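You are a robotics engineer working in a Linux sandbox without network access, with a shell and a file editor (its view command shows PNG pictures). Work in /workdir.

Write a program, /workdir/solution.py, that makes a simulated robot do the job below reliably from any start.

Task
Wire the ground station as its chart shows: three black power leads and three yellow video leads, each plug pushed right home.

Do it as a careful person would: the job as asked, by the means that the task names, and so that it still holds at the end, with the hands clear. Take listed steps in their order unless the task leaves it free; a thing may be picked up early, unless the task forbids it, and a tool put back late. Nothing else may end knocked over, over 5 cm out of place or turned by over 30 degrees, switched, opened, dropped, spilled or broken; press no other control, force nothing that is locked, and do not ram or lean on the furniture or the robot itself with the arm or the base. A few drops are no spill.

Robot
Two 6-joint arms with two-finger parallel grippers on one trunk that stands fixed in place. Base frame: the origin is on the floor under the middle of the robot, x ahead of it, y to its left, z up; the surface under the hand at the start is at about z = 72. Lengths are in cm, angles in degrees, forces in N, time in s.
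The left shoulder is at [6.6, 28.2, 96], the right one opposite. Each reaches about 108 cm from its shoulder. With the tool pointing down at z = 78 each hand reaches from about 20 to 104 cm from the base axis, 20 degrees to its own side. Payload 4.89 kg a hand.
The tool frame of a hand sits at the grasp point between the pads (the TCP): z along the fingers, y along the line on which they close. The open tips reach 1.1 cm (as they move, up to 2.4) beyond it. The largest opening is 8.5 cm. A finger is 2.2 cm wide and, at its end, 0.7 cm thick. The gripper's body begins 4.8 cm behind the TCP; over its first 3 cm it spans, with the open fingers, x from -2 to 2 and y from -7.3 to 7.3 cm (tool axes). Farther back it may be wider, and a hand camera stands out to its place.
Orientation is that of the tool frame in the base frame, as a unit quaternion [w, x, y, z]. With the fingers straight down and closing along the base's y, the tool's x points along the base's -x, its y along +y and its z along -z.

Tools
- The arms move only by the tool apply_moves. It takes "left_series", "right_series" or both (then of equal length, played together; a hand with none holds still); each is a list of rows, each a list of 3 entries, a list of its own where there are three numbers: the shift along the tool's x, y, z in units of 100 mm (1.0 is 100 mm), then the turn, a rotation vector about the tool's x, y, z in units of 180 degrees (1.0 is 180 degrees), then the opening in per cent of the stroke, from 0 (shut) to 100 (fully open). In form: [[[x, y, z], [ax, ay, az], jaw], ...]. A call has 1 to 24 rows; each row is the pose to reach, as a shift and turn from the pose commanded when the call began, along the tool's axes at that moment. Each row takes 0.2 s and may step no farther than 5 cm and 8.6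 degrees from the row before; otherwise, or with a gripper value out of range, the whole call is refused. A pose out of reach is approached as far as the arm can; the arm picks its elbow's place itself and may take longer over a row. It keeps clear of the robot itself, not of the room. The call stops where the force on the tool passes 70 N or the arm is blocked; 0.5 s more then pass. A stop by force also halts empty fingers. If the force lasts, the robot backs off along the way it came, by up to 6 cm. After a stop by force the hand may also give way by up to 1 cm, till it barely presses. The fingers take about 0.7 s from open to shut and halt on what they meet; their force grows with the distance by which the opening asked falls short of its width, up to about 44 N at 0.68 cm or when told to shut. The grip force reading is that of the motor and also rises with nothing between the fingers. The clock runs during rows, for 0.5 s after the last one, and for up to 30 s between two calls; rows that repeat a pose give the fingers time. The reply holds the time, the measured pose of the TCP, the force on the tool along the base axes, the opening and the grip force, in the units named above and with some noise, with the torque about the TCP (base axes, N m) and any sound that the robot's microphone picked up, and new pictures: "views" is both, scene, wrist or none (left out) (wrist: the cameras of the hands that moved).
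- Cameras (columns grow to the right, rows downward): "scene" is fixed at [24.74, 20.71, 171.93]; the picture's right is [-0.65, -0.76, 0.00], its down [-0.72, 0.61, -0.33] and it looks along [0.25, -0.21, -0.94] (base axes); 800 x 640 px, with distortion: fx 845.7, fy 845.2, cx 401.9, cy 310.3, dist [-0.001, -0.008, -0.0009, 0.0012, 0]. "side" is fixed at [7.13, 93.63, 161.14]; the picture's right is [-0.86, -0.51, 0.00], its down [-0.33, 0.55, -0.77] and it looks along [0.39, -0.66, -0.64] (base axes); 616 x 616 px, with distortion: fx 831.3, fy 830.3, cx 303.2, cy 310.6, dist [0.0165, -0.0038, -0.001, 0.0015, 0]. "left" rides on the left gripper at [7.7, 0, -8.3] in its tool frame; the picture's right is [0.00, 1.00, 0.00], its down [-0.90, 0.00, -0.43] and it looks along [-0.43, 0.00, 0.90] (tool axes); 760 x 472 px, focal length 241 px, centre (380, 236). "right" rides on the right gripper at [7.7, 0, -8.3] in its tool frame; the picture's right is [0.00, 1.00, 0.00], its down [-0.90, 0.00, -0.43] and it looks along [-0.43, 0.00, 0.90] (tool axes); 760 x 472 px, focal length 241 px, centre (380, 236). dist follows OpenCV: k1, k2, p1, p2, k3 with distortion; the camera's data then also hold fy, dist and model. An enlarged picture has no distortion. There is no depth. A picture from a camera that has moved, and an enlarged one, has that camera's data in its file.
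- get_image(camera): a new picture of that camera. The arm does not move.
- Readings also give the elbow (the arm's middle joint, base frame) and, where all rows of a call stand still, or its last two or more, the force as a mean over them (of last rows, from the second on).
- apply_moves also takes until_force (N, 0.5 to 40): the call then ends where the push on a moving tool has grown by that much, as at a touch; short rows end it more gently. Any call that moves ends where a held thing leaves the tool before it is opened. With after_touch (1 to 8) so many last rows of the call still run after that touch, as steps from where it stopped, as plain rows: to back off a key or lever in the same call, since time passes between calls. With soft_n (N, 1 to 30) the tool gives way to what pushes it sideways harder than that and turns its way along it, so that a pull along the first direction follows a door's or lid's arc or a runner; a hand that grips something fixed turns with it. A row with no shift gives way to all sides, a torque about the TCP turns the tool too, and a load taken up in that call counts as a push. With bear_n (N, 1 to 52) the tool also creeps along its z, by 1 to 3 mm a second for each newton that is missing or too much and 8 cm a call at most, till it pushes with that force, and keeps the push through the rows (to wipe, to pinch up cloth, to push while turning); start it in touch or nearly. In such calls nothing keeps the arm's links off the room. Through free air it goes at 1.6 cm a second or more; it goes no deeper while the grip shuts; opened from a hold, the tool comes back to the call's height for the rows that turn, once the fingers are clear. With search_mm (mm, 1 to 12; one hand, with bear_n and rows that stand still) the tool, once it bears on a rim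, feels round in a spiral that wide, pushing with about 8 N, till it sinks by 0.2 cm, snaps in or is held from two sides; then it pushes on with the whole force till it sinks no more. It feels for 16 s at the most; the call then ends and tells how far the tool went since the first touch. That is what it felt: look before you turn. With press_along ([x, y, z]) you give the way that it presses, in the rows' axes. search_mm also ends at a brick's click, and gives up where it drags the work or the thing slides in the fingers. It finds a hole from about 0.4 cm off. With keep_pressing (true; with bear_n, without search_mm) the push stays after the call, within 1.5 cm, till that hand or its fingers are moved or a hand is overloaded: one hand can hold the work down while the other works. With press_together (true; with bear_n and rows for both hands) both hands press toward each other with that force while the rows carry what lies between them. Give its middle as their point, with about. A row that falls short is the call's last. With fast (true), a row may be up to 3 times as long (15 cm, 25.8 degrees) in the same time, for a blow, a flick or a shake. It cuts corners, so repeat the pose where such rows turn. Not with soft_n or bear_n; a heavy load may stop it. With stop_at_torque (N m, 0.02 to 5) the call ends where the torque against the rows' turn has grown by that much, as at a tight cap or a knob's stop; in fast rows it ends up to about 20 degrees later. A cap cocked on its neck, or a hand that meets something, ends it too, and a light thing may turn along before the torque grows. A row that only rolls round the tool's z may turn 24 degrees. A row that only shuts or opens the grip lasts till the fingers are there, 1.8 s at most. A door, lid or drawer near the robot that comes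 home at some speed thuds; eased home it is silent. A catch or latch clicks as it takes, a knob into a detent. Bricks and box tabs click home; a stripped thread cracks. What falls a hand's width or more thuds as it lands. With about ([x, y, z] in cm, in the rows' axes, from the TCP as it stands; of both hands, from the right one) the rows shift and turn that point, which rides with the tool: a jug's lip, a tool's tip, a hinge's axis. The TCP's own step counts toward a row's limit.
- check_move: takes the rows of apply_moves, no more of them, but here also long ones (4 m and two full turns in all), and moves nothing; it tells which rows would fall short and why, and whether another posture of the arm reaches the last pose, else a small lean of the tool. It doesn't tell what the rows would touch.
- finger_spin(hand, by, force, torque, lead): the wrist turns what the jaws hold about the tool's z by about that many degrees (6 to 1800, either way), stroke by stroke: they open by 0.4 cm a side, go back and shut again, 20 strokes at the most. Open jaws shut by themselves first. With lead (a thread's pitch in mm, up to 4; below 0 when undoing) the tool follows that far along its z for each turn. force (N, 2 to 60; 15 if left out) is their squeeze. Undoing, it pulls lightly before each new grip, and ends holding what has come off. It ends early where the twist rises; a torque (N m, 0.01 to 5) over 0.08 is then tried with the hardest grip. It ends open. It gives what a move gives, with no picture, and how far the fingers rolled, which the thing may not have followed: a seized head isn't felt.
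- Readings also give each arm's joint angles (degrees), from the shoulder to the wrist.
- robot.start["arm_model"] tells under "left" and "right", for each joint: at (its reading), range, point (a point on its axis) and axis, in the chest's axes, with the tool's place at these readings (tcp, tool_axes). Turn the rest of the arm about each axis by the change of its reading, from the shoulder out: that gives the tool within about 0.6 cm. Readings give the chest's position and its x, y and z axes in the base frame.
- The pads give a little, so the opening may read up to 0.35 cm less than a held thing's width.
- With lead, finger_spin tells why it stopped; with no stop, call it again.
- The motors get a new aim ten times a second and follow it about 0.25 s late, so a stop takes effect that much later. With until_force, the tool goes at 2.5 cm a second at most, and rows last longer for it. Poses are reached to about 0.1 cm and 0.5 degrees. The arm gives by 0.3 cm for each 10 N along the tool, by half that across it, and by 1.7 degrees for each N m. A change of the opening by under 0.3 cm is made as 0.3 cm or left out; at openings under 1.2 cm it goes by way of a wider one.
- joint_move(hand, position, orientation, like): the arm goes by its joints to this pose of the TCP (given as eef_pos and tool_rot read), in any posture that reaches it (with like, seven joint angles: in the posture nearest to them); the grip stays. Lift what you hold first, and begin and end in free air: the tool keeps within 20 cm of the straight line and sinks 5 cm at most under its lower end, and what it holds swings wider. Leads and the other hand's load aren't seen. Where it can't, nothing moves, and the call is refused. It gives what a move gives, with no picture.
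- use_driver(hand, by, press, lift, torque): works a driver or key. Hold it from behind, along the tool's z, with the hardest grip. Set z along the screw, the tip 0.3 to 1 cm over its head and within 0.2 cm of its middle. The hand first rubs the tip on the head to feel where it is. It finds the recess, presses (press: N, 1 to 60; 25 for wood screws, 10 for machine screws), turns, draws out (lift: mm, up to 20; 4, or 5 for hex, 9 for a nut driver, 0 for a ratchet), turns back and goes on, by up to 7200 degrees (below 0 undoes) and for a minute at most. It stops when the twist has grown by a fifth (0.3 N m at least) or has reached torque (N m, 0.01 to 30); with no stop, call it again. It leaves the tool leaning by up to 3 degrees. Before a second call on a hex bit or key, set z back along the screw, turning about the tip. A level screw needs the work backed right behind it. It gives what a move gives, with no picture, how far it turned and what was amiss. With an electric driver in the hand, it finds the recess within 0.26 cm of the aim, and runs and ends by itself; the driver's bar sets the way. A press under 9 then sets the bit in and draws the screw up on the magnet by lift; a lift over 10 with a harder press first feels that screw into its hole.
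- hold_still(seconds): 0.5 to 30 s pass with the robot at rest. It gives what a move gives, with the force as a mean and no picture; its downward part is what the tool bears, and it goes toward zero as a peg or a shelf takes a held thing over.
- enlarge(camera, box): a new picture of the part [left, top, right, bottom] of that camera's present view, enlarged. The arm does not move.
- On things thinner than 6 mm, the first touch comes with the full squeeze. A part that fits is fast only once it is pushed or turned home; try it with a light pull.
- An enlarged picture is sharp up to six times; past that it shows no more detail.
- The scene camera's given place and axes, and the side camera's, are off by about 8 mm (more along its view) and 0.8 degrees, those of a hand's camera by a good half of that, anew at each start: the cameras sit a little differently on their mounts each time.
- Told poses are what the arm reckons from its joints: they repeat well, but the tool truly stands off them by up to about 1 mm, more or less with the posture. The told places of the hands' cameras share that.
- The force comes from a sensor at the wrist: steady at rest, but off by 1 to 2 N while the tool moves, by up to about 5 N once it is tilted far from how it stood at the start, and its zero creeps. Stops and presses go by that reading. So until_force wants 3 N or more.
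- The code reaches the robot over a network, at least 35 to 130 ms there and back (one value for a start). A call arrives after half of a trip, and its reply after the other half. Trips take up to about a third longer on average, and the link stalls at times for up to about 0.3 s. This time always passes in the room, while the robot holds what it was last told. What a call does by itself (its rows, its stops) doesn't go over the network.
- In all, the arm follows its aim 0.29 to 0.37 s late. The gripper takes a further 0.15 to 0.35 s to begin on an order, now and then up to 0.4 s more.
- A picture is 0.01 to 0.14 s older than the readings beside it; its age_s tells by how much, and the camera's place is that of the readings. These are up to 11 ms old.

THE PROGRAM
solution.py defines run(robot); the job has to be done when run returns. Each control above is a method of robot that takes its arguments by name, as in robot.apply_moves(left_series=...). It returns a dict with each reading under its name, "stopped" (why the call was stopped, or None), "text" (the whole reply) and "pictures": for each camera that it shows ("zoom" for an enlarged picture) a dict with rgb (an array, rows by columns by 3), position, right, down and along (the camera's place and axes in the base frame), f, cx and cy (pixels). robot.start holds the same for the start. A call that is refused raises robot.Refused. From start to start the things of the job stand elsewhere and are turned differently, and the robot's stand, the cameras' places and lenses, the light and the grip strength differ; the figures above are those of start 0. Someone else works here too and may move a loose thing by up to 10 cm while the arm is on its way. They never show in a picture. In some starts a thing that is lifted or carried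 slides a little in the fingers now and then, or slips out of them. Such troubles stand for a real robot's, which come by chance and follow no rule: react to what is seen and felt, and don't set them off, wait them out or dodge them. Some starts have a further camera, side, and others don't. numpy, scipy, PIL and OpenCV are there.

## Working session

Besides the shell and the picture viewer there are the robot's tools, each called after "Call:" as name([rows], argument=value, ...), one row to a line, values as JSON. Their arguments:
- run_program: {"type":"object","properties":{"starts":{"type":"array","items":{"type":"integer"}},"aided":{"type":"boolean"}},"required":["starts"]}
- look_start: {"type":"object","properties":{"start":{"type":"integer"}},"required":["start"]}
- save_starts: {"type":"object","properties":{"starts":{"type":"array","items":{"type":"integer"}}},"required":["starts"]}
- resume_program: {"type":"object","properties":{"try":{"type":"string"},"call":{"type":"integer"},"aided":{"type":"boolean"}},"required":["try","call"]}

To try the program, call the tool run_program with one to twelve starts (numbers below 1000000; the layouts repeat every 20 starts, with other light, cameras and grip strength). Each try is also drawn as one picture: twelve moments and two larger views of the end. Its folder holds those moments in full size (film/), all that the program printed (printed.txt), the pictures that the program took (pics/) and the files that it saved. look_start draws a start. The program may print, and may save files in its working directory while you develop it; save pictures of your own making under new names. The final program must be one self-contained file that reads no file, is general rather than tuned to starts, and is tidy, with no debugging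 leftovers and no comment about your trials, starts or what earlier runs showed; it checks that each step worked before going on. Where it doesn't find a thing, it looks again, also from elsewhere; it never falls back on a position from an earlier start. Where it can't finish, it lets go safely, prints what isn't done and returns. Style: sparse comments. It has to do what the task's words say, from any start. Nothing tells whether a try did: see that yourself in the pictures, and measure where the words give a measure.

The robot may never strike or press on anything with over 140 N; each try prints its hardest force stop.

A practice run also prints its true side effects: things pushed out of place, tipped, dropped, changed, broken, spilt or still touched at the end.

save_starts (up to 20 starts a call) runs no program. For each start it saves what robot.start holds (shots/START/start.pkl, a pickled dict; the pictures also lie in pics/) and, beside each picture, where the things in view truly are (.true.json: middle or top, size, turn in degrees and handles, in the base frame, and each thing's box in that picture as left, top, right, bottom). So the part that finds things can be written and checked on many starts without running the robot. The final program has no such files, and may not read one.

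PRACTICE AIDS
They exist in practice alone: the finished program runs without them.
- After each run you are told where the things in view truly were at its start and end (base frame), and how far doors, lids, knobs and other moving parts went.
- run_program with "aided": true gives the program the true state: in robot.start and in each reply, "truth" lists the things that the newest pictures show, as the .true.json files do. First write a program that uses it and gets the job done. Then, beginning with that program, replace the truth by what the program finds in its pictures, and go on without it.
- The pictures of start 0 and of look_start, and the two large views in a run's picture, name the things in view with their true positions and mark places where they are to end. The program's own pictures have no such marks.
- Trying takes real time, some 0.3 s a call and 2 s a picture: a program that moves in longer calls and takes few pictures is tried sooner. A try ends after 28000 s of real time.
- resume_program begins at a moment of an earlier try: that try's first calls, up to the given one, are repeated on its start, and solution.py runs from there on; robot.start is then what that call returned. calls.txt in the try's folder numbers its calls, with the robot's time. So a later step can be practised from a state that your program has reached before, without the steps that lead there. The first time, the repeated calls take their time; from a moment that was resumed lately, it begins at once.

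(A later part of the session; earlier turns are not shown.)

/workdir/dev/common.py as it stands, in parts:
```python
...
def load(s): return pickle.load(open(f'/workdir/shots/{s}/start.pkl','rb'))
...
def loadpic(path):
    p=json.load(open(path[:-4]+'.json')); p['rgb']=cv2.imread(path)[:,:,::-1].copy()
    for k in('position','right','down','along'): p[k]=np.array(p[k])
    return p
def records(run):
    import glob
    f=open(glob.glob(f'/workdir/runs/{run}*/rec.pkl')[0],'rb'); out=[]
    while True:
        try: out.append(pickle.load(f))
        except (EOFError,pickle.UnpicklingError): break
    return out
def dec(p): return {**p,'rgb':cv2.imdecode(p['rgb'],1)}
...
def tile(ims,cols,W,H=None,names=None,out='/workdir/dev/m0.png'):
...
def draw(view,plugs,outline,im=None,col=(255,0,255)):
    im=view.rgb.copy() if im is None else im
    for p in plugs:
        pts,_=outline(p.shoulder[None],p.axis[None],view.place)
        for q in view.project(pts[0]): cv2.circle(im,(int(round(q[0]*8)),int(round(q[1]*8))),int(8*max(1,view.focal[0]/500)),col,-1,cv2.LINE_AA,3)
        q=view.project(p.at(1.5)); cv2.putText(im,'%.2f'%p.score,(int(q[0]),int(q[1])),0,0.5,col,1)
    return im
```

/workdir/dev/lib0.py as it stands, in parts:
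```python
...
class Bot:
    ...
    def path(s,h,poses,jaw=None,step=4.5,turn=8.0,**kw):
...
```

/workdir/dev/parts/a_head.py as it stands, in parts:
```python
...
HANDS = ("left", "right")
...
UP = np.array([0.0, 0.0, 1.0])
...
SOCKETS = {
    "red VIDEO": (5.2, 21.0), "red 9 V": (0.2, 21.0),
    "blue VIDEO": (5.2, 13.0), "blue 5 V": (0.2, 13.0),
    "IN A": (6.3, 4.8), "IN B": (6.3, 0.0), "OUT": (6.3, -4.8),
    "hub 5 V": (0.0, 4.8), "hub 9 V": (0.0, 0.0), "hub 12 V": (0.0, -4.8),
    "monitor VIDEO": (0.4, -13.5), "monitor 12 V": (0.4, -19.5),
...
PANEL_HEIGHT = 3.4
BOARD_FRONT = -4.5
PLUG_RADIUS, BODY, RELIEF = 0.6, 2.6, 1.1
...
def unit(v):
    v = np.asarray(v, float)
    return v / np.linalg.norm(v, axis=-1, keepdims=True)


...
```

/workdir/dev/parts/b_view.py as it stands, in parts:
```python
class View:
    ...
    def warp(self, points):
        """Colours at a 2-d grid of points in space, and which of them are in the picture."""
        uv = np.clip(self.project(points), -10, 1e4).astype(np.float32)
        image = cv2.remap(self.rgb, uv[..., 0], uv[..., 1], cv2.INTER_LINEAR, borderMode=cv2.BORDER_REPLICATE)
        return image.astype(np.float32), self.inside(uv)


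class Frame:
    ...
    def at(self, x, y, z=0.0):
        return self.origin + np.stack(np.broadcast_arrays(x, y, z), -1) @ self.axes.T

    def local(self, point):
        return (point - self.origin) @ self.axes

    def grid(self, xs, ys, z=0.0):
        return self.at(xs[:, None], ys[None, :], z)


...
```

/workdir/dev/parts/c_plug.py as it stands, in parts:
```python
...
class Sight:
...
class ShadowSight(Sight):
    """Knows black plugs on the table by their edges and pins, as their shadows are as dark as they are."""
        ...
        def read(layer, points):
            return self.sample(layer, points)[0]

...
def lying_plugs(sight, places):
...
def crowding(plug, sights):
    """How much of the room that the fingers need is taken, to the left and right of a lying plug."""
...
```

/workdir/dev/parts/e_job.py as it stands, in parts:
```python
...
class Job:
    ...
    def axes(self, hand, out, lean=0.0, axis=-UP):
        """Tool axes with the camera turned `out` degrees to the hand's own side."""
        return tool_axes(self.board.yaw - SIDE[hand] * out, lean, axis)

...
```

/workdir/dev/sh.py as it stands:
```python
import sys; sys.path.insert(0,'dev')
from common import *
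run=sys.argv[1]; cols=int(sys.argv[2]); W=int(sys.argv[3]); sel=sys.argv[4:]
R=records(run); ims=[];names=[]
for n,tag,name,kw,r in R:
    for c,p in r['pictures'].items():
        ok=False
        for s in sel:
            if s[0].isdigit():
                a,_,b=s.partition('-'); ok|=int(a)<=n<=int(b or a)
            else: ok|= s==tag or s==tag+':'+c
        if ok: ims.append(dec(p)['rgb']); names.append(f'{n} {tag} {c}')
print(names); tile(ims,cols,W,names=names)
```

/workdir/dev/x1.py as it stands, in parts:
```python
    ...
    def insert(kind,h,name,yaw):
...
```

Call:
resume_program(try="028_start19946", call=545, aided=true)

```text
start 19946: the program ran to its end; ended at 1282 s after 36 calls; force stops 0; side effects: gs power2 is still touched; picture: runs/029_start19946/film.png
truly, at the start (base frame, cm): power lead middle [40.6, 30.1, 72.3]; power plug middle [36.9, 20.4, 72.6], turned 169.0 degrees; power plug middle [40.2, 19.7, 72.6], turned 170.0 degrees; power lead middle [43.8, 33.5, 72.3]; power plug middle [44.7, 23.1, 72.6], turned 156.0 degrees; power plug middle [48.0, 23.9, 72.6], turned -159.0 degrees; power lead middle [54.5, 30.6, 72.2]; power plug middle [52.1, 20.9, 72.6], turned -113.0 degrees; power plug middle [55.4, 20.0, 72.6], turned -21.0 degrees; video lead middle [45.7, 0.6, 72.4]; video plug middle [44.3, 11.4, 72.6], turned -1.0 degrees; video plug middle [47.7, 10.7, 72.6], turned 0.0 degrees; video lead middle [45.1, -6.6, 72.2]; video plug middle [42.9, 3.6, 72.6], turned -171.0 degrees; video plug middle [45.8, 4.1, 72.6], turned -169.0 degrees; video lead middle [52.7, -13.4, 72.3]
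truly, at the end (base frame, cm): power lead middle [64.8, 20.3, 81.4]; power plug middle [60.6, 30.5, 76.8], turned -61.0 degrees; power plug middle [60.4, 9.5, 76.8], turned 124.0 degrees; power lead middle [55.2, 17.3, 80.1]; power plug middle [60.4, 14.3, 76.8], turned 93.0 degrees; power plug middle [60.6, 22.5, 76.9], turned -76.0 degrees; power lead middle [57.4, -2.6, 79.6]; power plug middle [60.8, -10.0, 76.8], turned 12.0 degrees; power plug middle [60.4, 4.7, 76.8], turned -57.0 degrees; video lead middle [60.9, 17.2, 79.3]; video plug middle [65.6, 22.5, 76.6], turned 82.0 degrees; video plug middle [66.7, 14.3, 76.6], turned -104.0 degrees; video lead middle [68.5, -2.6, 82.5]; video plug middle [60.8, -4.0, 76.6], turned -106.0 degrees; video plug middle [66.7, 4.7, 76.6], turned 49.0 degrees; video lead middle [62.4, 19.8, 79.8]
```

```bash
cd /workdir; cut -c1-220 runs/029_start19946/log.txt; python dev/sh.py 029 4 480 0-100
```

```text
   1 t=    0 r=1757    T power plug [0.06 21.02 1.26] {'size': [1.2, 1.2, 4.6], 'yaw': -61.0, 'tilt': 1, 'foot_top_z': [74.5, 79.1]}
   1 t=    0 r=1757    T power plug [-0.07 0.02 1.26] {'size': [1.2, 1.2, 4.6], 'yaw': 124.0, 'tilt': 0, 'foot_top_z': [74.5, 79.1]}
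   1 t=    0 r=1757    T power plug [-0.09 4.82 1.36] {'size': [1.2, 1.2, 4.6], 'yaw': 93.0, 'tilt': 2, 'foot_top_z': [74.6, 79.2]}
   1 t=    0 r=1757    T power plug [0.09 12.92 1.46] {'size': [1.2, 1.2, 4.6], 'yaw': -73.0, 'tilt': 2, 'foot_top_z': [74.7, 79.3]}
   1 t=    0 r=1757    T power plug [0.39 -19.48 1.26] {'size': [1.2, 1.2, 4.6], 'yaw': 12.0, 'tilt': 0, 'foot_top_z': [74.5, 79.1]}
   1 t=    0 r=1757    T power plug [-0.06 -4.78 1.26] {'size': [1.2, 1.2, 4.6], 'yaw': -57.0, 'tilt': 1, 'foot_top_z': [74.5, 79.1]}
   1 t=    0 r=1757    T video plug [0.37 -13.48 1.06] {'size': [1.2, 1.2, 5.0], 'yaw': -106.0, 'tilt': 1, 'foot_top_z': [74.1, 79.1]}
   5 t= 1242 r=1766 gap blue 5 V 0.00
   9 t= 1245 r=1778 width 1.24
  10 t= 1245 r=1779    T power plug [0.06 21.02 1.26] {'size': [1.2, 1.2, 4.6], 'yaw': -61.0, 'tilt': 1, 'foot_top_z': [74.5, 79.1]}
  10 t= 1245 r=1779    T power plug [-0.07 0.02 1.26] {'size': [1.2, 1.2, 4.6], 'yaw': 124.0, 'tilt': 0, 'foot_top_z': [74.5, 79.1]}
  10 t= 1245 r=1779    T power plug [-0.09 4.82 1.36] {'size': [1.2, 1.2, 4.6], 'yaw': 93.0, 'tilt': 2, 'foot_top_z': [74.6, 79.2]}
  10 t= 1245 r=1779    T power plug [0.09 13.12 1.36] {'size': [1.2, 1.2, 4.6], 'yaw': -73.0, 'tilt': 3, 'foot_top_z': [74.5, 79.2]}
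  10 t= 1245 r=1779    T power plug [0.39 -19.48 1.26] {'size': [1.2, 1.2, 4.6], 'yaw': 12.0, 'tilt': 0, 'foot_top_z': [74.5, 79.1]}
  10 t= 1245 r=1779    T power plug [-0.06 -4.78 1.26] {'size': [1.2, 1.2, 4.6], 'yaw': -57.0, 'tilt': 1, 'foot_top_z': [74.5, 79.1]}
  10 t= 1245 r=1779    T video plug [0.37 -13.48 1.06] {'size': [1.2, 1.2, 5.0], 'yaw': -106.0, 'tilt': 1, 'foot_top_z': [74.1, 79.1]}
  12 t= 1246 r=1785    [] stopped in row 1 (left hand): the held thing left the tool
  12 t= 1246 r=1785 pressed (5.40, 21.30, 8.10)
  13 t= 1246 r=1786    T power plug [0.06 21.02 1.26] {'size': [1.2, 1.2, 4.6], 'yaw': -61.0, 'tilt': 1, 'foot_top_z': [74.5, 79.1]}
  13 t= 1246 r=1786    T power plug [-0.07 0.02 1.26] {'size': [1.2, 1.2, 4.6], 'yaw': 124.0, 'tilt': 0, 'foot_top_z': [74.5, 79.1]}
  13 t= 1246 r=1786    T power plug [-0.09 4.82 1.36] {'size': [1.2, 1.2, 4.6], 'yaw': 93.0, 'tilt': 2, 'foot_top_z': [74.6, 79.2]}
  13 t= 1246 r=1786    T power plug [0.09 13.12 1.36] {'size': [1.2, 1.2, 4.6], 'yaw': -74.0, 'tilt': 3, 'foot_top_z': [74.5, 79.2]}
  13 t= 1246 r=1786    T power plug [0.39 -19.48 1.26] {'size': [1.2, 1.2, 4.6], 'yaw': 12.0, 'tilt': 0, 'foot_top_z': [74.5, 79.1]}
  13 t= 1246 r=1786    T power plug [-0.06 -4.78 1.26] {'size': [1.2, 1.2, 4.6], 'yaw': -57.0, 'tilt': 1, 'foot_top_z': [74.5, 79.1]}
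  13 t= 1246 r=1786    T video plug [0.37 -13.48 1.06] {'size': [1.2, 1.2, 5.0], 'yaw': -106.0, 'tilt': 1, 'foot_top_z': [74.1, 79.1]}
  16 t= 1248 r=1797 gap blue 5 V -0.04
  18 t= 1248 r=1800    T power plug [0.06 21.02 1.26] {'size': [1.2, 1.2, 4.6], 'yaw': -61.0, 'tilt': 1, 'foot_top_z': [74.5, 79.1]}
  18 t= 1248 r=1800    T power plug [-0.07 0.02 1.26] {'size': [1.2, 1.2, 4.6], 'yaw': 124.0, 'tilt': 0, 'foot_top_z': [74.5, 79.1]}
  18 t= 1248 r=1800    T power plug [-0.09 4.82 1.36] {'size': [1.2, 1.2, 4.6], 'yaw': 93.0, 'tilt': 2, 'foot_top_z': [74.6, 79.2]}
  18 t= 1248 r=1800    T power plug [0.09 13.02 1.36] {'size': [1.2, 1.2, 4.6], 'yaw': -76.0, 'tilt': 1, 'foot_top_z': [74.6, 79.1]}
  18 t= 1248 r=1800    T power plug [0.39 -19.48 1.26] {'size': [1.2, 1.2, 4.6], 'yaw': 12.0, 'tilt': 0, 'foot_top_z': [74.5, 79.1]}
  18 t= 1248 r=1800    T power plug [-0.06 -4.78 1.26] {'size': [1.2, 1.2, 4.6], 'yaw': -57.0, 'tilt': 1, 'foot_top_z': [74.5, 79.1]}
  18 t= 1248 r=1800    T video plug [0.37 -13.48 1.06] {'size': [1.2, 1.2, 5.0], 'yaw': -106.0, 'tilt': 1, 'foot_top_z': [74.1, 79.1]}
  26 t= 1273 r=1826 gap hub 5 V -0.04
  30 t= 1276 r=1840 width 1.20
  31 t= 1276 r=1841    T power plug [0.06 21.02 1.26] {'size': [1.2, 1.2, 4.6], 'yaw': -61.0, 'tilt': 1, 'foot_top_z': [74.5, 79.1]}
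  31 t= 1276 r=1841    T power plug [-0.07 0.02 1.26] {'size': [1.2, 1.2, 4.6], 'yaw': 124.0, 'tilt': 0, 'foot_top_z': [74.5, 79.1]}
  31 t= 1276 r=1841    T power plug [-0.09 4.82 1.36] {'size': [1.2, 1.2, 4.6], 'yaw': 93.0, 'tilt': 1, 'foot_top_z': [74.6, 79.2]}
  31 t= 1276 r=1841    T power plug [0.09 13.02 1.36] {'size': [1.2, 1.2, 4.6], 'yaw': -76.0, 'tilt': 1, 'foot_top_z': [74.6, 79.1]}
  31 t= 1276 r=1841    T power plug [0.39 -19.48 1.26] {'size': [1.2, 1.2, 4.6], 'yaw': 12.0, 'tilt': 0, 'foot_top_z': [74.5, 79.1]}
  31 t= 1276 r=1841    T power plug [-0.06 -4.78 1.26] {'size': [1.2, 1.2, 4.6], 'yaw': -57.0, 'tilt': 1, 'foot_top_z': [74.5, 79.1]}
  31 t= 1276 r=1841    T video plug [0.37 -13.48 1.06] {'size': [1.2, 1.2, 5.0], 'yaw': -106.0, 'tilt': 1, 'foot_top_z': [74.1, 79.1]}
  33 t= 1278 r=1853 pressed (-4.20, -7.50, 36.00)
  34 t= 1278 r=1854    T power plug [0.06 21.02 1.26] {'size': [1.2, 1.2, 4.6], 'yaw': -61.0, 'tilt': 1, 'foot_top_z': [74.5, 79.1]}
  34 t= 1278 r=1854    T power plug [-0.07 0.02 1.26] {'size': [1.2, 1.2, 4.6], 'yaw': 124.0, 'tilt': 0, 'foot_top_z': [74.5, 79.1]}
  34 t= 1278 r=1854    T power plug [-0.09 4.82 1.26] {'size': [1.2, 1.2, 4.6], 'yaw': 93.0, 'tilt': 0, 'foot_top_z': [74.5, 79.1]}
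  34 t= 1278 r=1854    T power plug [0.09 13.02 1.36] {'size': [1.2, 1.2, 4.6], 'yaw': -76.0, 'tilt': 1, 'foot_top_z': [74.6, 79.1]}
  34 t= 1278 r=1854    T power plug [0.39 -19.48 1.26] {'size': [1.2, 1.2, 4.6], 'yaw': 12.0, 'tilt': 0, 'foot_top_z': [74.5, 79.1]}
  34 t= 1278 r=1854    T power plug [-0.06 -4.78 1.26] {'size': [1.2, 1.2, 4.6], 'yaw': -57.0, 'tilt': 1, 'foot_top_z': [74.5, 79.1]}
  34 t= 1278 r=1854    T video plug [0.37 -13.48 1.06] {'size': [1.2, 1.2, 5.0], 'yaw': -106.0, 'tilt': 1, 'foot_top_z': [74.1, 79.1]}
  36 t= 1282 r=1864 TROUBLE the right hand fell short of its goal
['1  scene', '5  zoom', '6  zoom', '8  zoom', '10  left', '11  zoom', '13  left', '16  zoom', '17  zoom', '18  left', '26  zoom', '27  zoom', '29  zoom', '31  right', '32  zoom', '34  right']
```

View /workdir/runs/029_start19946/film.png

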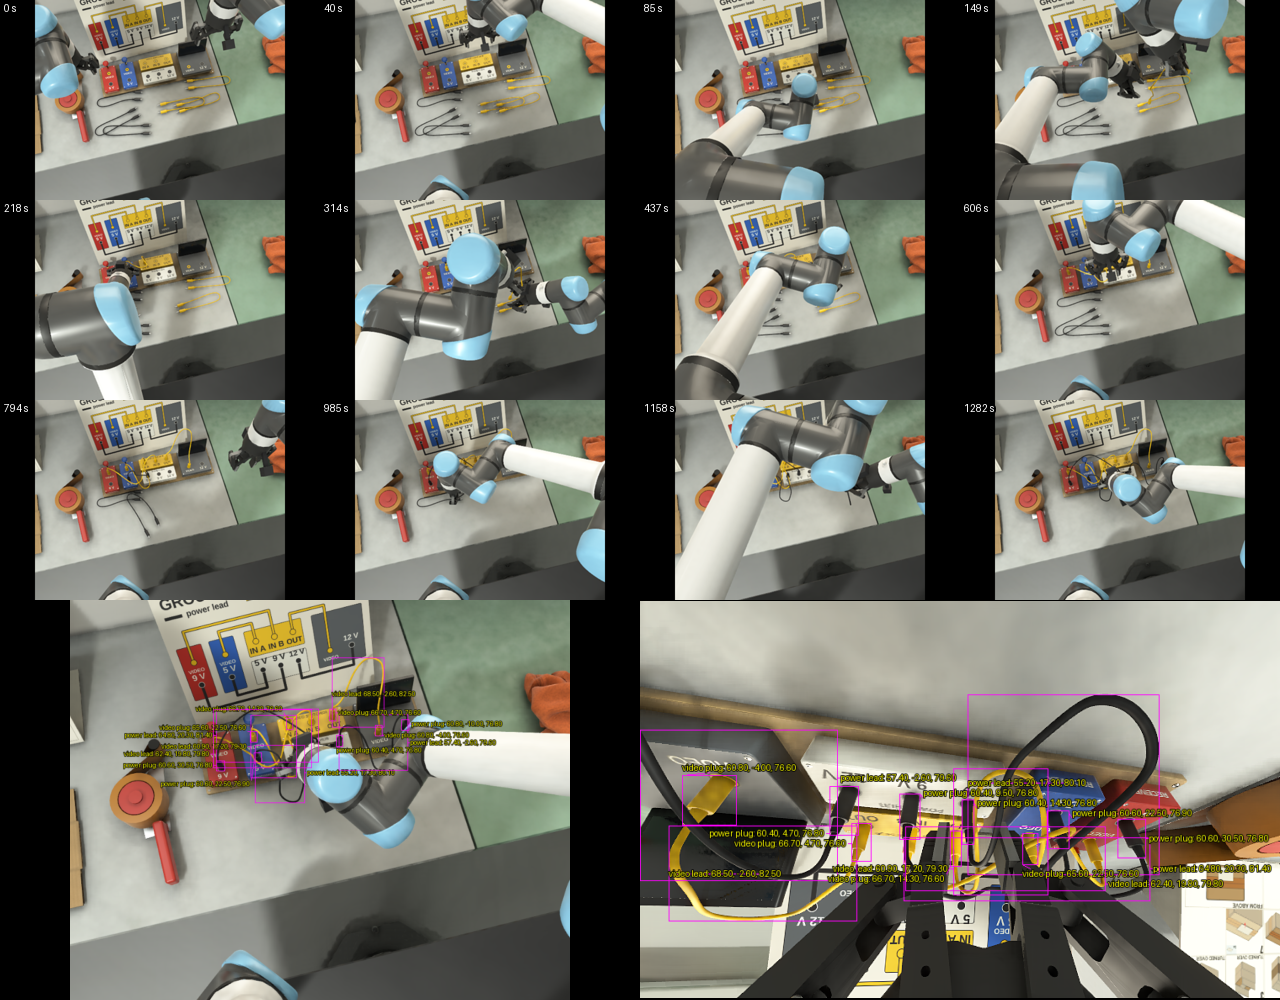

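View /workdir/dev/m0.png

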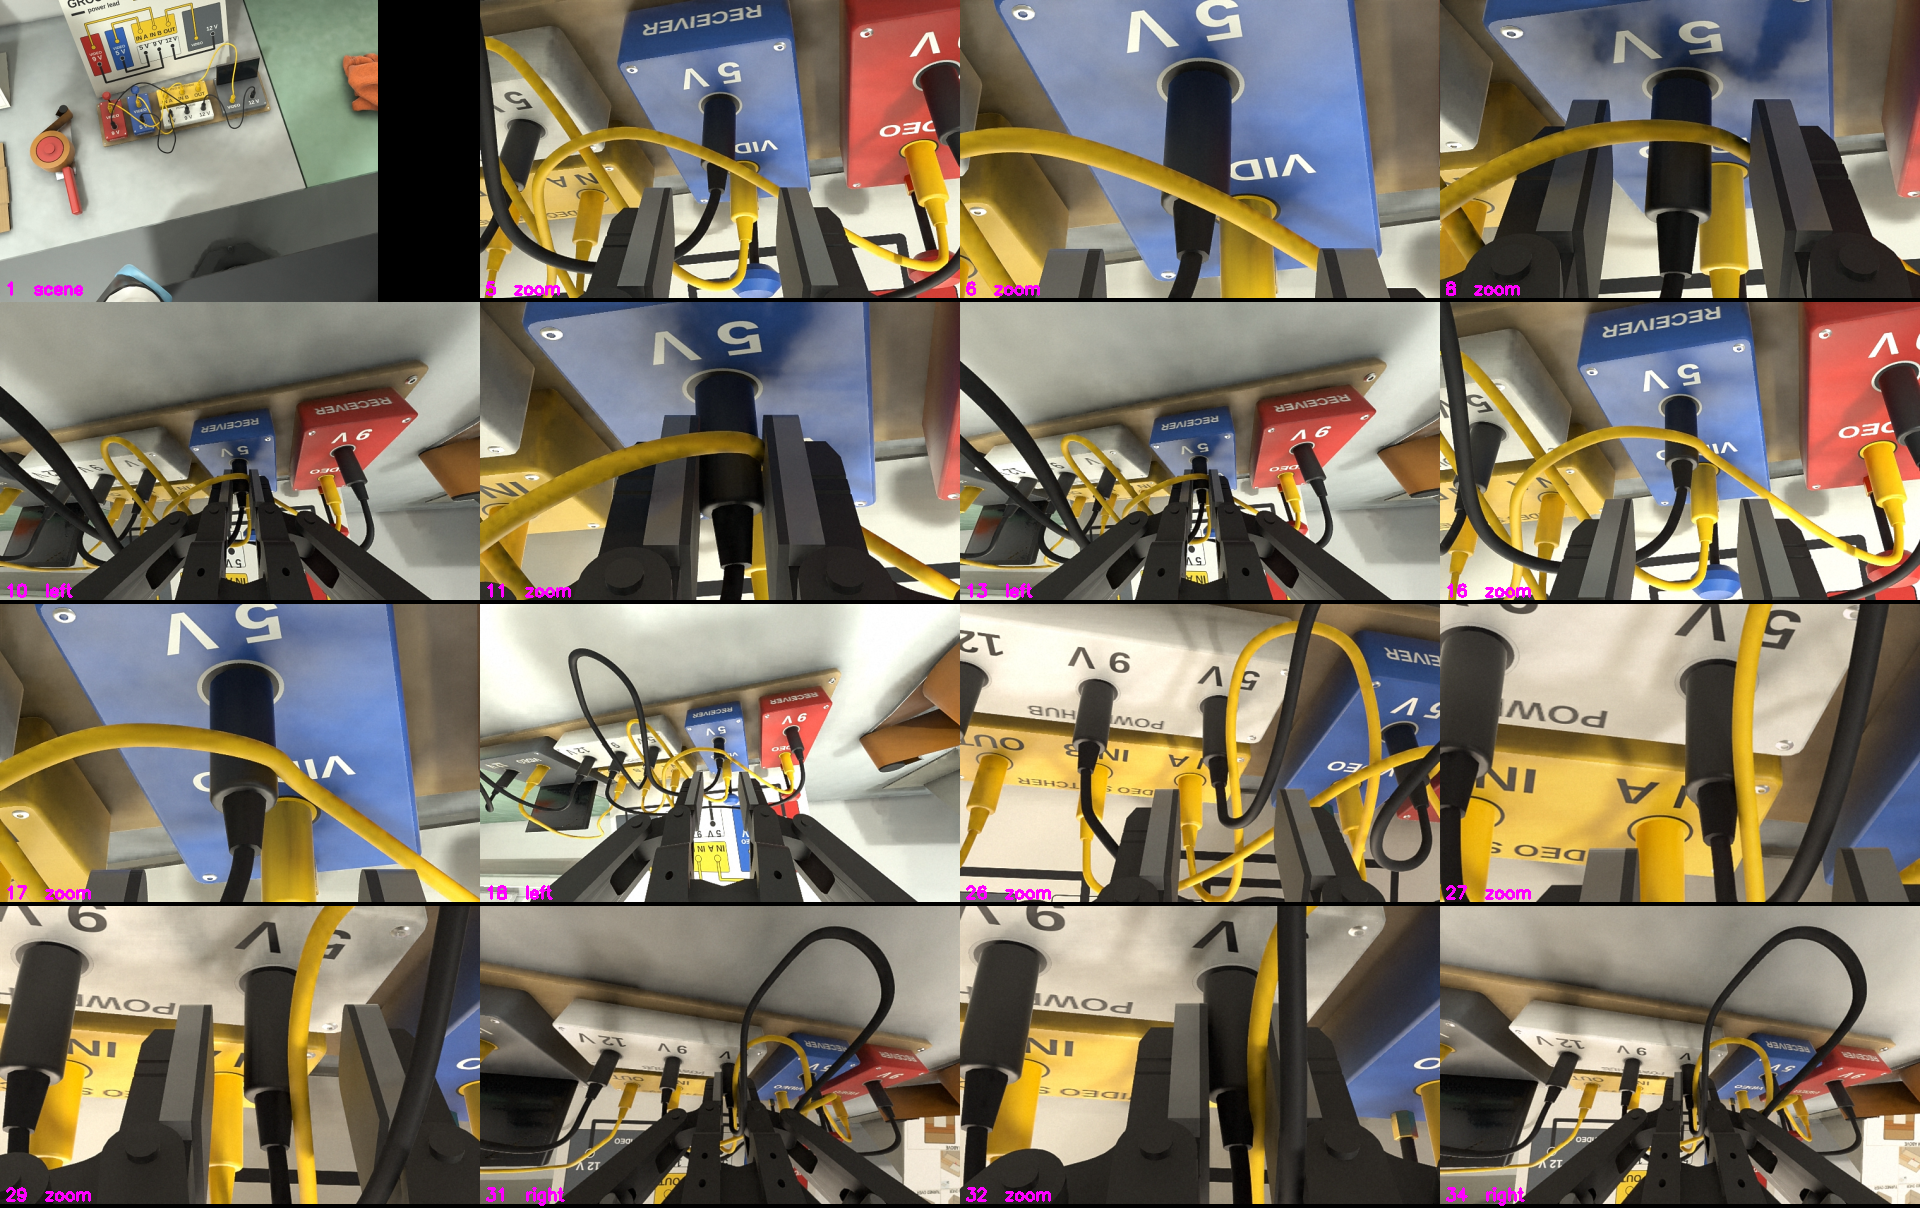

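```bash
cd /workdir && python dev/fo.py 029 right 26 36; python dev/fo.py 029 left 5 24; cat > dev/t1.py <<'E'
import sys; sys.path.insert(0,'dev')
from common import *
exec(''.join(open('dev/parts/'+f).read() for f in('a_head.py','b_view.py','c_board.py','c_plug.py')))
R=records('029'); cal=[r[3] for r in R if r[2]=='note:cal'][-1]; B=Frame(*cal['boards']['left']); s=B.at(*SOCKETS['blue 5 V'])
ims=[];names=[]
import glob
V=[(n,View(dec(r['pictures']['zoom']),cal['mount']['left'])) for n,tag,name,kw,r in R if n in(6,17) and 'zoom' in r['pictures']]
for k in (393,):
    V.insert(0,(f'seat{k}',View(loadpic(f'runs/028_start19946/pics/{k}_zoom.png'),cal['mount']['left'])))
for n,v in V:
    toward=unit((v.place-s)*[1,1,0]); side=np.cross(UP,toward)
    a,z=np.arange(-1.3,1.3,0.006),np.arange(3.6,-0.8,-0.006)
    im,_=v.warp(s+0.6*toward+a[None,:,None]*side+z[:,None,None]*UP)
    im=255*(im/255)**0.5
    for h in (0,0.2,2.6,2.8): 
        r=int((3.6-h)/0.006); im[r,:60]=(255,0,255); im[r,-60:]=(255,0,255)
    ims.append(im); names.append(n)
tile(ims,3,440,740,names=names)
E
python dev/t1.py
```

```text
28  apply_moves {'right_series': 5} [-0.94  4.63  3.27] [-2.2 -0.3  1.3] 2.76 None
30  apply_moves {'right_series': 1} [-0.92  4.58  3.29] [-1.1 -2.2  1.2] 1.2 None
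33  apply_moves {'right_series': 6, 'bear_n': 36} [-0.91  4.59  3.12] [-4.2 -7.5 36. ] 1.2 None
35 release apply_moves {'right_series': 1} [-0.93  4.58  3.12] [-2.1 -0.1  1.1] 2.81 None
36 release apply_moves {'right_series': 2} [-3.7  4.   6. ] [-0.9  0.1  0. ] 2.81 None
7  apply_moves {'left_series': 5} [-0.73 13.15  3.17] [ 0.7 -0.1  1.1] 2.81 None
9  apply_moves {'left_series': 1} [-0.64 13.34  3.46] [2.8 4.7 6.4] 1.24 None
12  apply_moves {'left_series': 6, 'bear_n': 36} [-0.62 13.33  3.67] [ 5.4 21.3  8.1] 1.2 stopped in row 1 (
14 release apply_moves {'left_series': 1} [-0.62 13.36  3.68] [ 0.7 -0.7  0.2] 2.81 None
15 release apply_moves {'left_series': 2} [-3.38 13.88  8.21] [ 0.9 -0.6  0.5] 2.81 None
19 rise apply_moves {'left_series': 24, 'until_force': 4.5} [-3.32 13.9  17.69] [ 0.6 -0.3 -0.5] 2.81 None
20 rise apply_moves {'left_series': 3, 'until_force': 4.5} [-3.32 13.9  18.22] [ 0.5 -0.2 -0.2] 2.81 None
21 park apply_moves {'left_series': 24} [-16.34  41.86  28.94] [ 0.5 -0.8  0.5] 2.81 None
22 park apply_moves {'left_series': 3} [-17.75  44.96  30.15] [ 0.6 -1.   0.5] 2.81 None
23 face apply_moves {'right_series': 24} [-17.75  44.94  30.16] [ 0.5 -0.6  0.7] 2.81 None
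24 face apply_moves {'right_series': 14} [-17.74  44.94  30.15] [ 0.2 -0.7  0.7] 2.81 None
```

View /workdir/dev/m0.png

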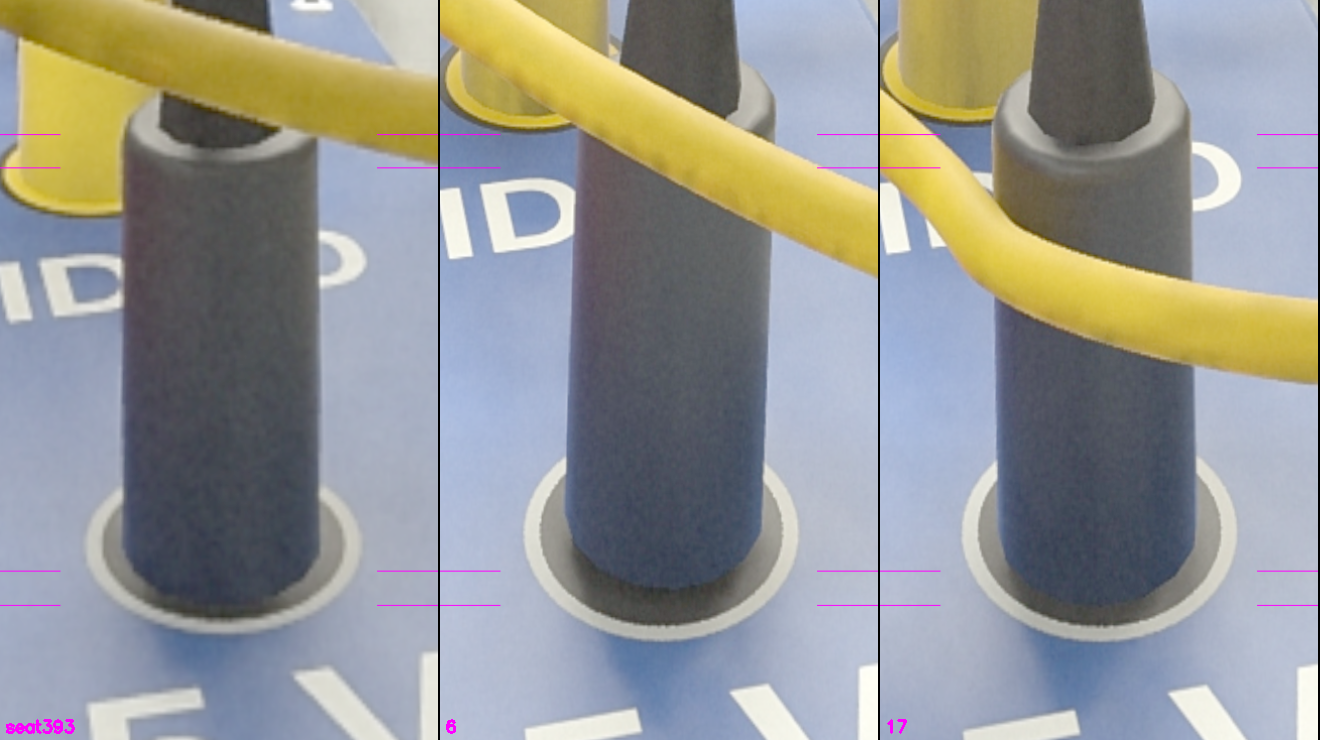

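```bash
cd /workdir && python dev/fo.py 023_start37 left 340 350; echo; python dev/fo.py 025_start106 left 357 366; echo;  python dev/fo.py 025_start106 right 376 386; cat > dev/t2.py <<'E'
import sys; sys.path.insert(0,'dev')
from common import *
exec(''.join(open('dev/parts/'+f).read() for f in('a_head.py','b_view.py','c_board.py','c_plug.py')))
cal=pickle.load(open('dev/cal_028_start19946.pkl','rb'))
ims=[];names=[]
for k in (315,318,398,406,408,489,492,515,519):
    p=loadpic(f'runs/028_start19946/pics/{k}_zoom.png')
    B=Frame(*cal['boards']['right']); loc=B.local(p['position'])
    for h in HANDS:
        pass
    h='right'; v=View(p,cal['mount'][h])
    sights={"video": Sight(v, "video"), "power": ShadowSight(v)}
    P=lying_plugs(sights['power'],B.grid(np.arange(-29,-4.5,0.2),np.arange(-25,35,0.2),PLUG_RADIUS-PANEL_HEIGHT))
    print(k,loc.round(1),p['f'])
    for plug in P:
        x,y,_=B.local(plug.middle); forward=abs(plug.axis@B.axes[:,0])
        cramped=np.clip(x + 1.2 * forward + 2.1 * np.sqrt(1 - forward ** 2) - BOARD_FRONT + 0.3, 0, 1)
        l,r=crowding(plug,sights.values())
        print('   %.1f %.1f score %.2f cramped %.2f crowd %.2f %.2f'%(x,y,plug.score,cramped,l,r))
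    ims.append(draw(v,P,outline)); names.append(k)
tile(ims,3,640,names=names)
E
python dev/t2.py
```

```text
340 release apply_moves {'left_series': 1} [-0.97 13.1   3.  ] [-1.2 -0.4 -0.7] 2.81 None
341 release apply_moves {'left_series': 2} [-3.9  13.87  6.56] [-0.6 -0.4 -1.5] 2.81 None
343 rise apply_moves {'left_series': 24, 'until_force': 4.5} [-3.8  13.81  9.68] [ 0.5  0.5 -2.7] 2.81 stopped in row 13 
344 rise apply_moves {'left_series': 2} [-3.94 13.78  7.16] [-1.2 -0.6 -0.6] 2.81 None
345 rise apply_moves {'left_series': 24, 'until_force': 4.5} [-3.9  23.64  7.12] [-0.7 -0.6 -0.5] 2.81 None
346 rise apply_moves {'left_series': 6, 'until_force': 4.5} [-3.9  24.74  7.12] [-1.1 -0.4 -0.9] 2.81 None
347 rise apply_moves {'left_series': 24, 'until_force': 4.5} [-3.89 24.81 16.97] [-1.5  0.1 -1. ] 2.81 None
348 rise apply_moves {'left_series': 5, 'until_force': 4.5} [-3.86 24.86 17.91] [-1.2 -0.1 -0.9] 2.81 None
349 park apply_moves {'left_series': 20} [-18.09  44.87  29.9 ] [-0.4  0.  -0.9] 2.81 None

357 release apply_moves {'left_series': 1} [-0.67 13.24  3.04] [-1.9  0.6  1.5] 2.8 None
358 release apply_moves {'left_series': 2} [-3.23 13.88  6.91] [-1.4  0.8  0.7] 2.8 None
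360 rise apply_moves {'left_series': 24, 'until_force': 4.5} [-3.24 13.88  9.86] [-0.9 -0.1  0. ] 2.8 stopped in row 13 
361 rise apply_moves {'left_series': 2} [-3.24 13.87  7.48] [-1.9  0.2  1.1] 2.8 None
362 rise apply_moves {'left_series': 24, 'until_force': 4.5} [-3.2  23.62  7.38] [-1.8  0.5  1.1] 2.8 None
363 rise apply_moves {'left_series': 6, 'until_force': 4.5} [-3.22 24.86  7.37] [-1.3  0.3  0.9] 2.8 None
364 rise apply_moves {'left_series': 24, 'until_force': 4.5} [-3.28 24.96 17.14] [-2.   1.3  0.2] 2.8 None
365 rise apply_moves {'left_series': 5, 'until_force': 4.5} [-3.27 24.93 18.08] [-1.1  0.6  1.3] 2.8 None
366 park apply_moves {'left_series': 21} [-18.14  45.09  29.9 ] [-0.7 -1.3  0.3] 2.8 None

376 pinch apply_moves {'right_series': 6, 'until_force': 6} [-15.66  13.58  -0.7 ] [0.2 0.3 1. ] 2.27 None
377 pinch apply_moves {'right_series': 1} [-15.66  13.57  -0.71] [0.1 0.2 1. ] 1.25 None
378 pick apply_moves {'right_series': 2} [-15.67  13.6    1.83] [0.  0.5 0.4] 1.25 None
379 pick apply_moves {'right_series': 24, 'until_force': 5} [-15.28   8.46   5.76] [-0.5  0.7 -0.5] 1.25 None
380 pick apply_moves {'right_series': 24, 'until_force': 5} [-15.18   4.89   8.41] [-0.3  0.9  0.3] 1.25 stopped in row 10 
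381 pick apply_moves {'right_series': 18} [-15.52  13.71   0.11] [0.1 0.3 0.9] 1.25 None
382 release apply_moves {'right_series': 1} [-15.52  13.71   0.11] [-0.1  0.4  1.1] 3.0 None
383 release apply_moves {'right_series': 2} [-15.56  13.71   5.68] [0.1 0.5 0.2] 3.0 None
384 rise apply_moves {'right_series': 24, 'until_force': 4.5} [-15.53  13.7   15.81] [ 0.1  0.1 -0.1] 3.0 None
385 rise apply_moves {'right_series': 9, 'until_force': 4.5} [-15.56  13.7   17.95] [0.  0.9 0.2] 3.0 None
386 attempt hold_still {'seconds': 1.0} [-15.56  13.7   17.93] [0.1 0.9 0. ] 3.0 None
315 [-14.1   5.1  31.4] 482.7
   -15.7 13.5 score 1.11 cramped 0.00 crowd 0.00 0.00
   -12.4 14.3 score 1.07 cramped 0.00 crowd 0.00 0.00
   -5.1 10.5 score 0.79 cramped 1.00 crowd 0.09 0.00
   -23.3 10.7 score 0.63 cramped 0.00 crowd 0.00 0.00
   -8.5 11.4 score 0.49 cramped 0.00 crowd 0.00 0.00
318 [-13.8   6.1  19.7] 725.0
   -15.7 13.5 score 1.07 cramped 0.00 crowd 0.00 0.00
   -12.4 14.3 score 1.04 cramped 0.00 crowd 0.00 0.00
   -8.3 11.3 score 0.96 cramped 0.00 crowd 0.00 0.00
   -23.3 10.7 score 0.69 cramped 0.00 crowd 0.00 0.00
   -5.0 10.5 score 0.48 cramped 1.00 crowd 0.15 0.00
398 [-14.2  16.   11.1] 722.1
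406 [-14.1   5.1  31.4] 482.7
   -19.6 5.2 score 1.02 cramped 0.00 crowd 0.00 0.00
   -23.4 10.4 score 0.92 cramped 0.00 crowd 0.00 0.00
   -5.1 10.4 score 0.72 cramped 1.00 crowd 0.03 0.02
408 [-27.    3.8  19.6] 725.0
   -19.6 5.3 score 1.07 cramped 0.00 crowd 0.00 0.00
   -23.4 10.4 score 0.99 cramped 0.00 crowd 0.00 0.00
489 [-14.2   5.2  31.5] 482.7
   -8.1 11.3 score 0.97 cramped 0.00 crowd 0.00 0.00
   -5.1 10.5 score 0.70 cramped 1.00 crowd 0.04 0.00
492 [-9.7  3.9 19.7] 721.0
   -8.1 11.3 score 1.08 cramped 0.00 crowd 0.02 0.00
515 [-14.2  20.   31.4] 410.3
   -8.6 9.9 score 0.96 cramped 0.00 crowd 0.00 0.00
   -5.5 8.4 score 0.77 cramped 1.00 crowd 0.13 0.00
519 [-10.1   3.6  19.5] 725.0
   -8.3 11.0 score 0.98 cramped 0.00 crowd 0.00 0.00
   -5.3 9.6 score 0.74 cramped 1.00 crowd 0.40 0.00
```

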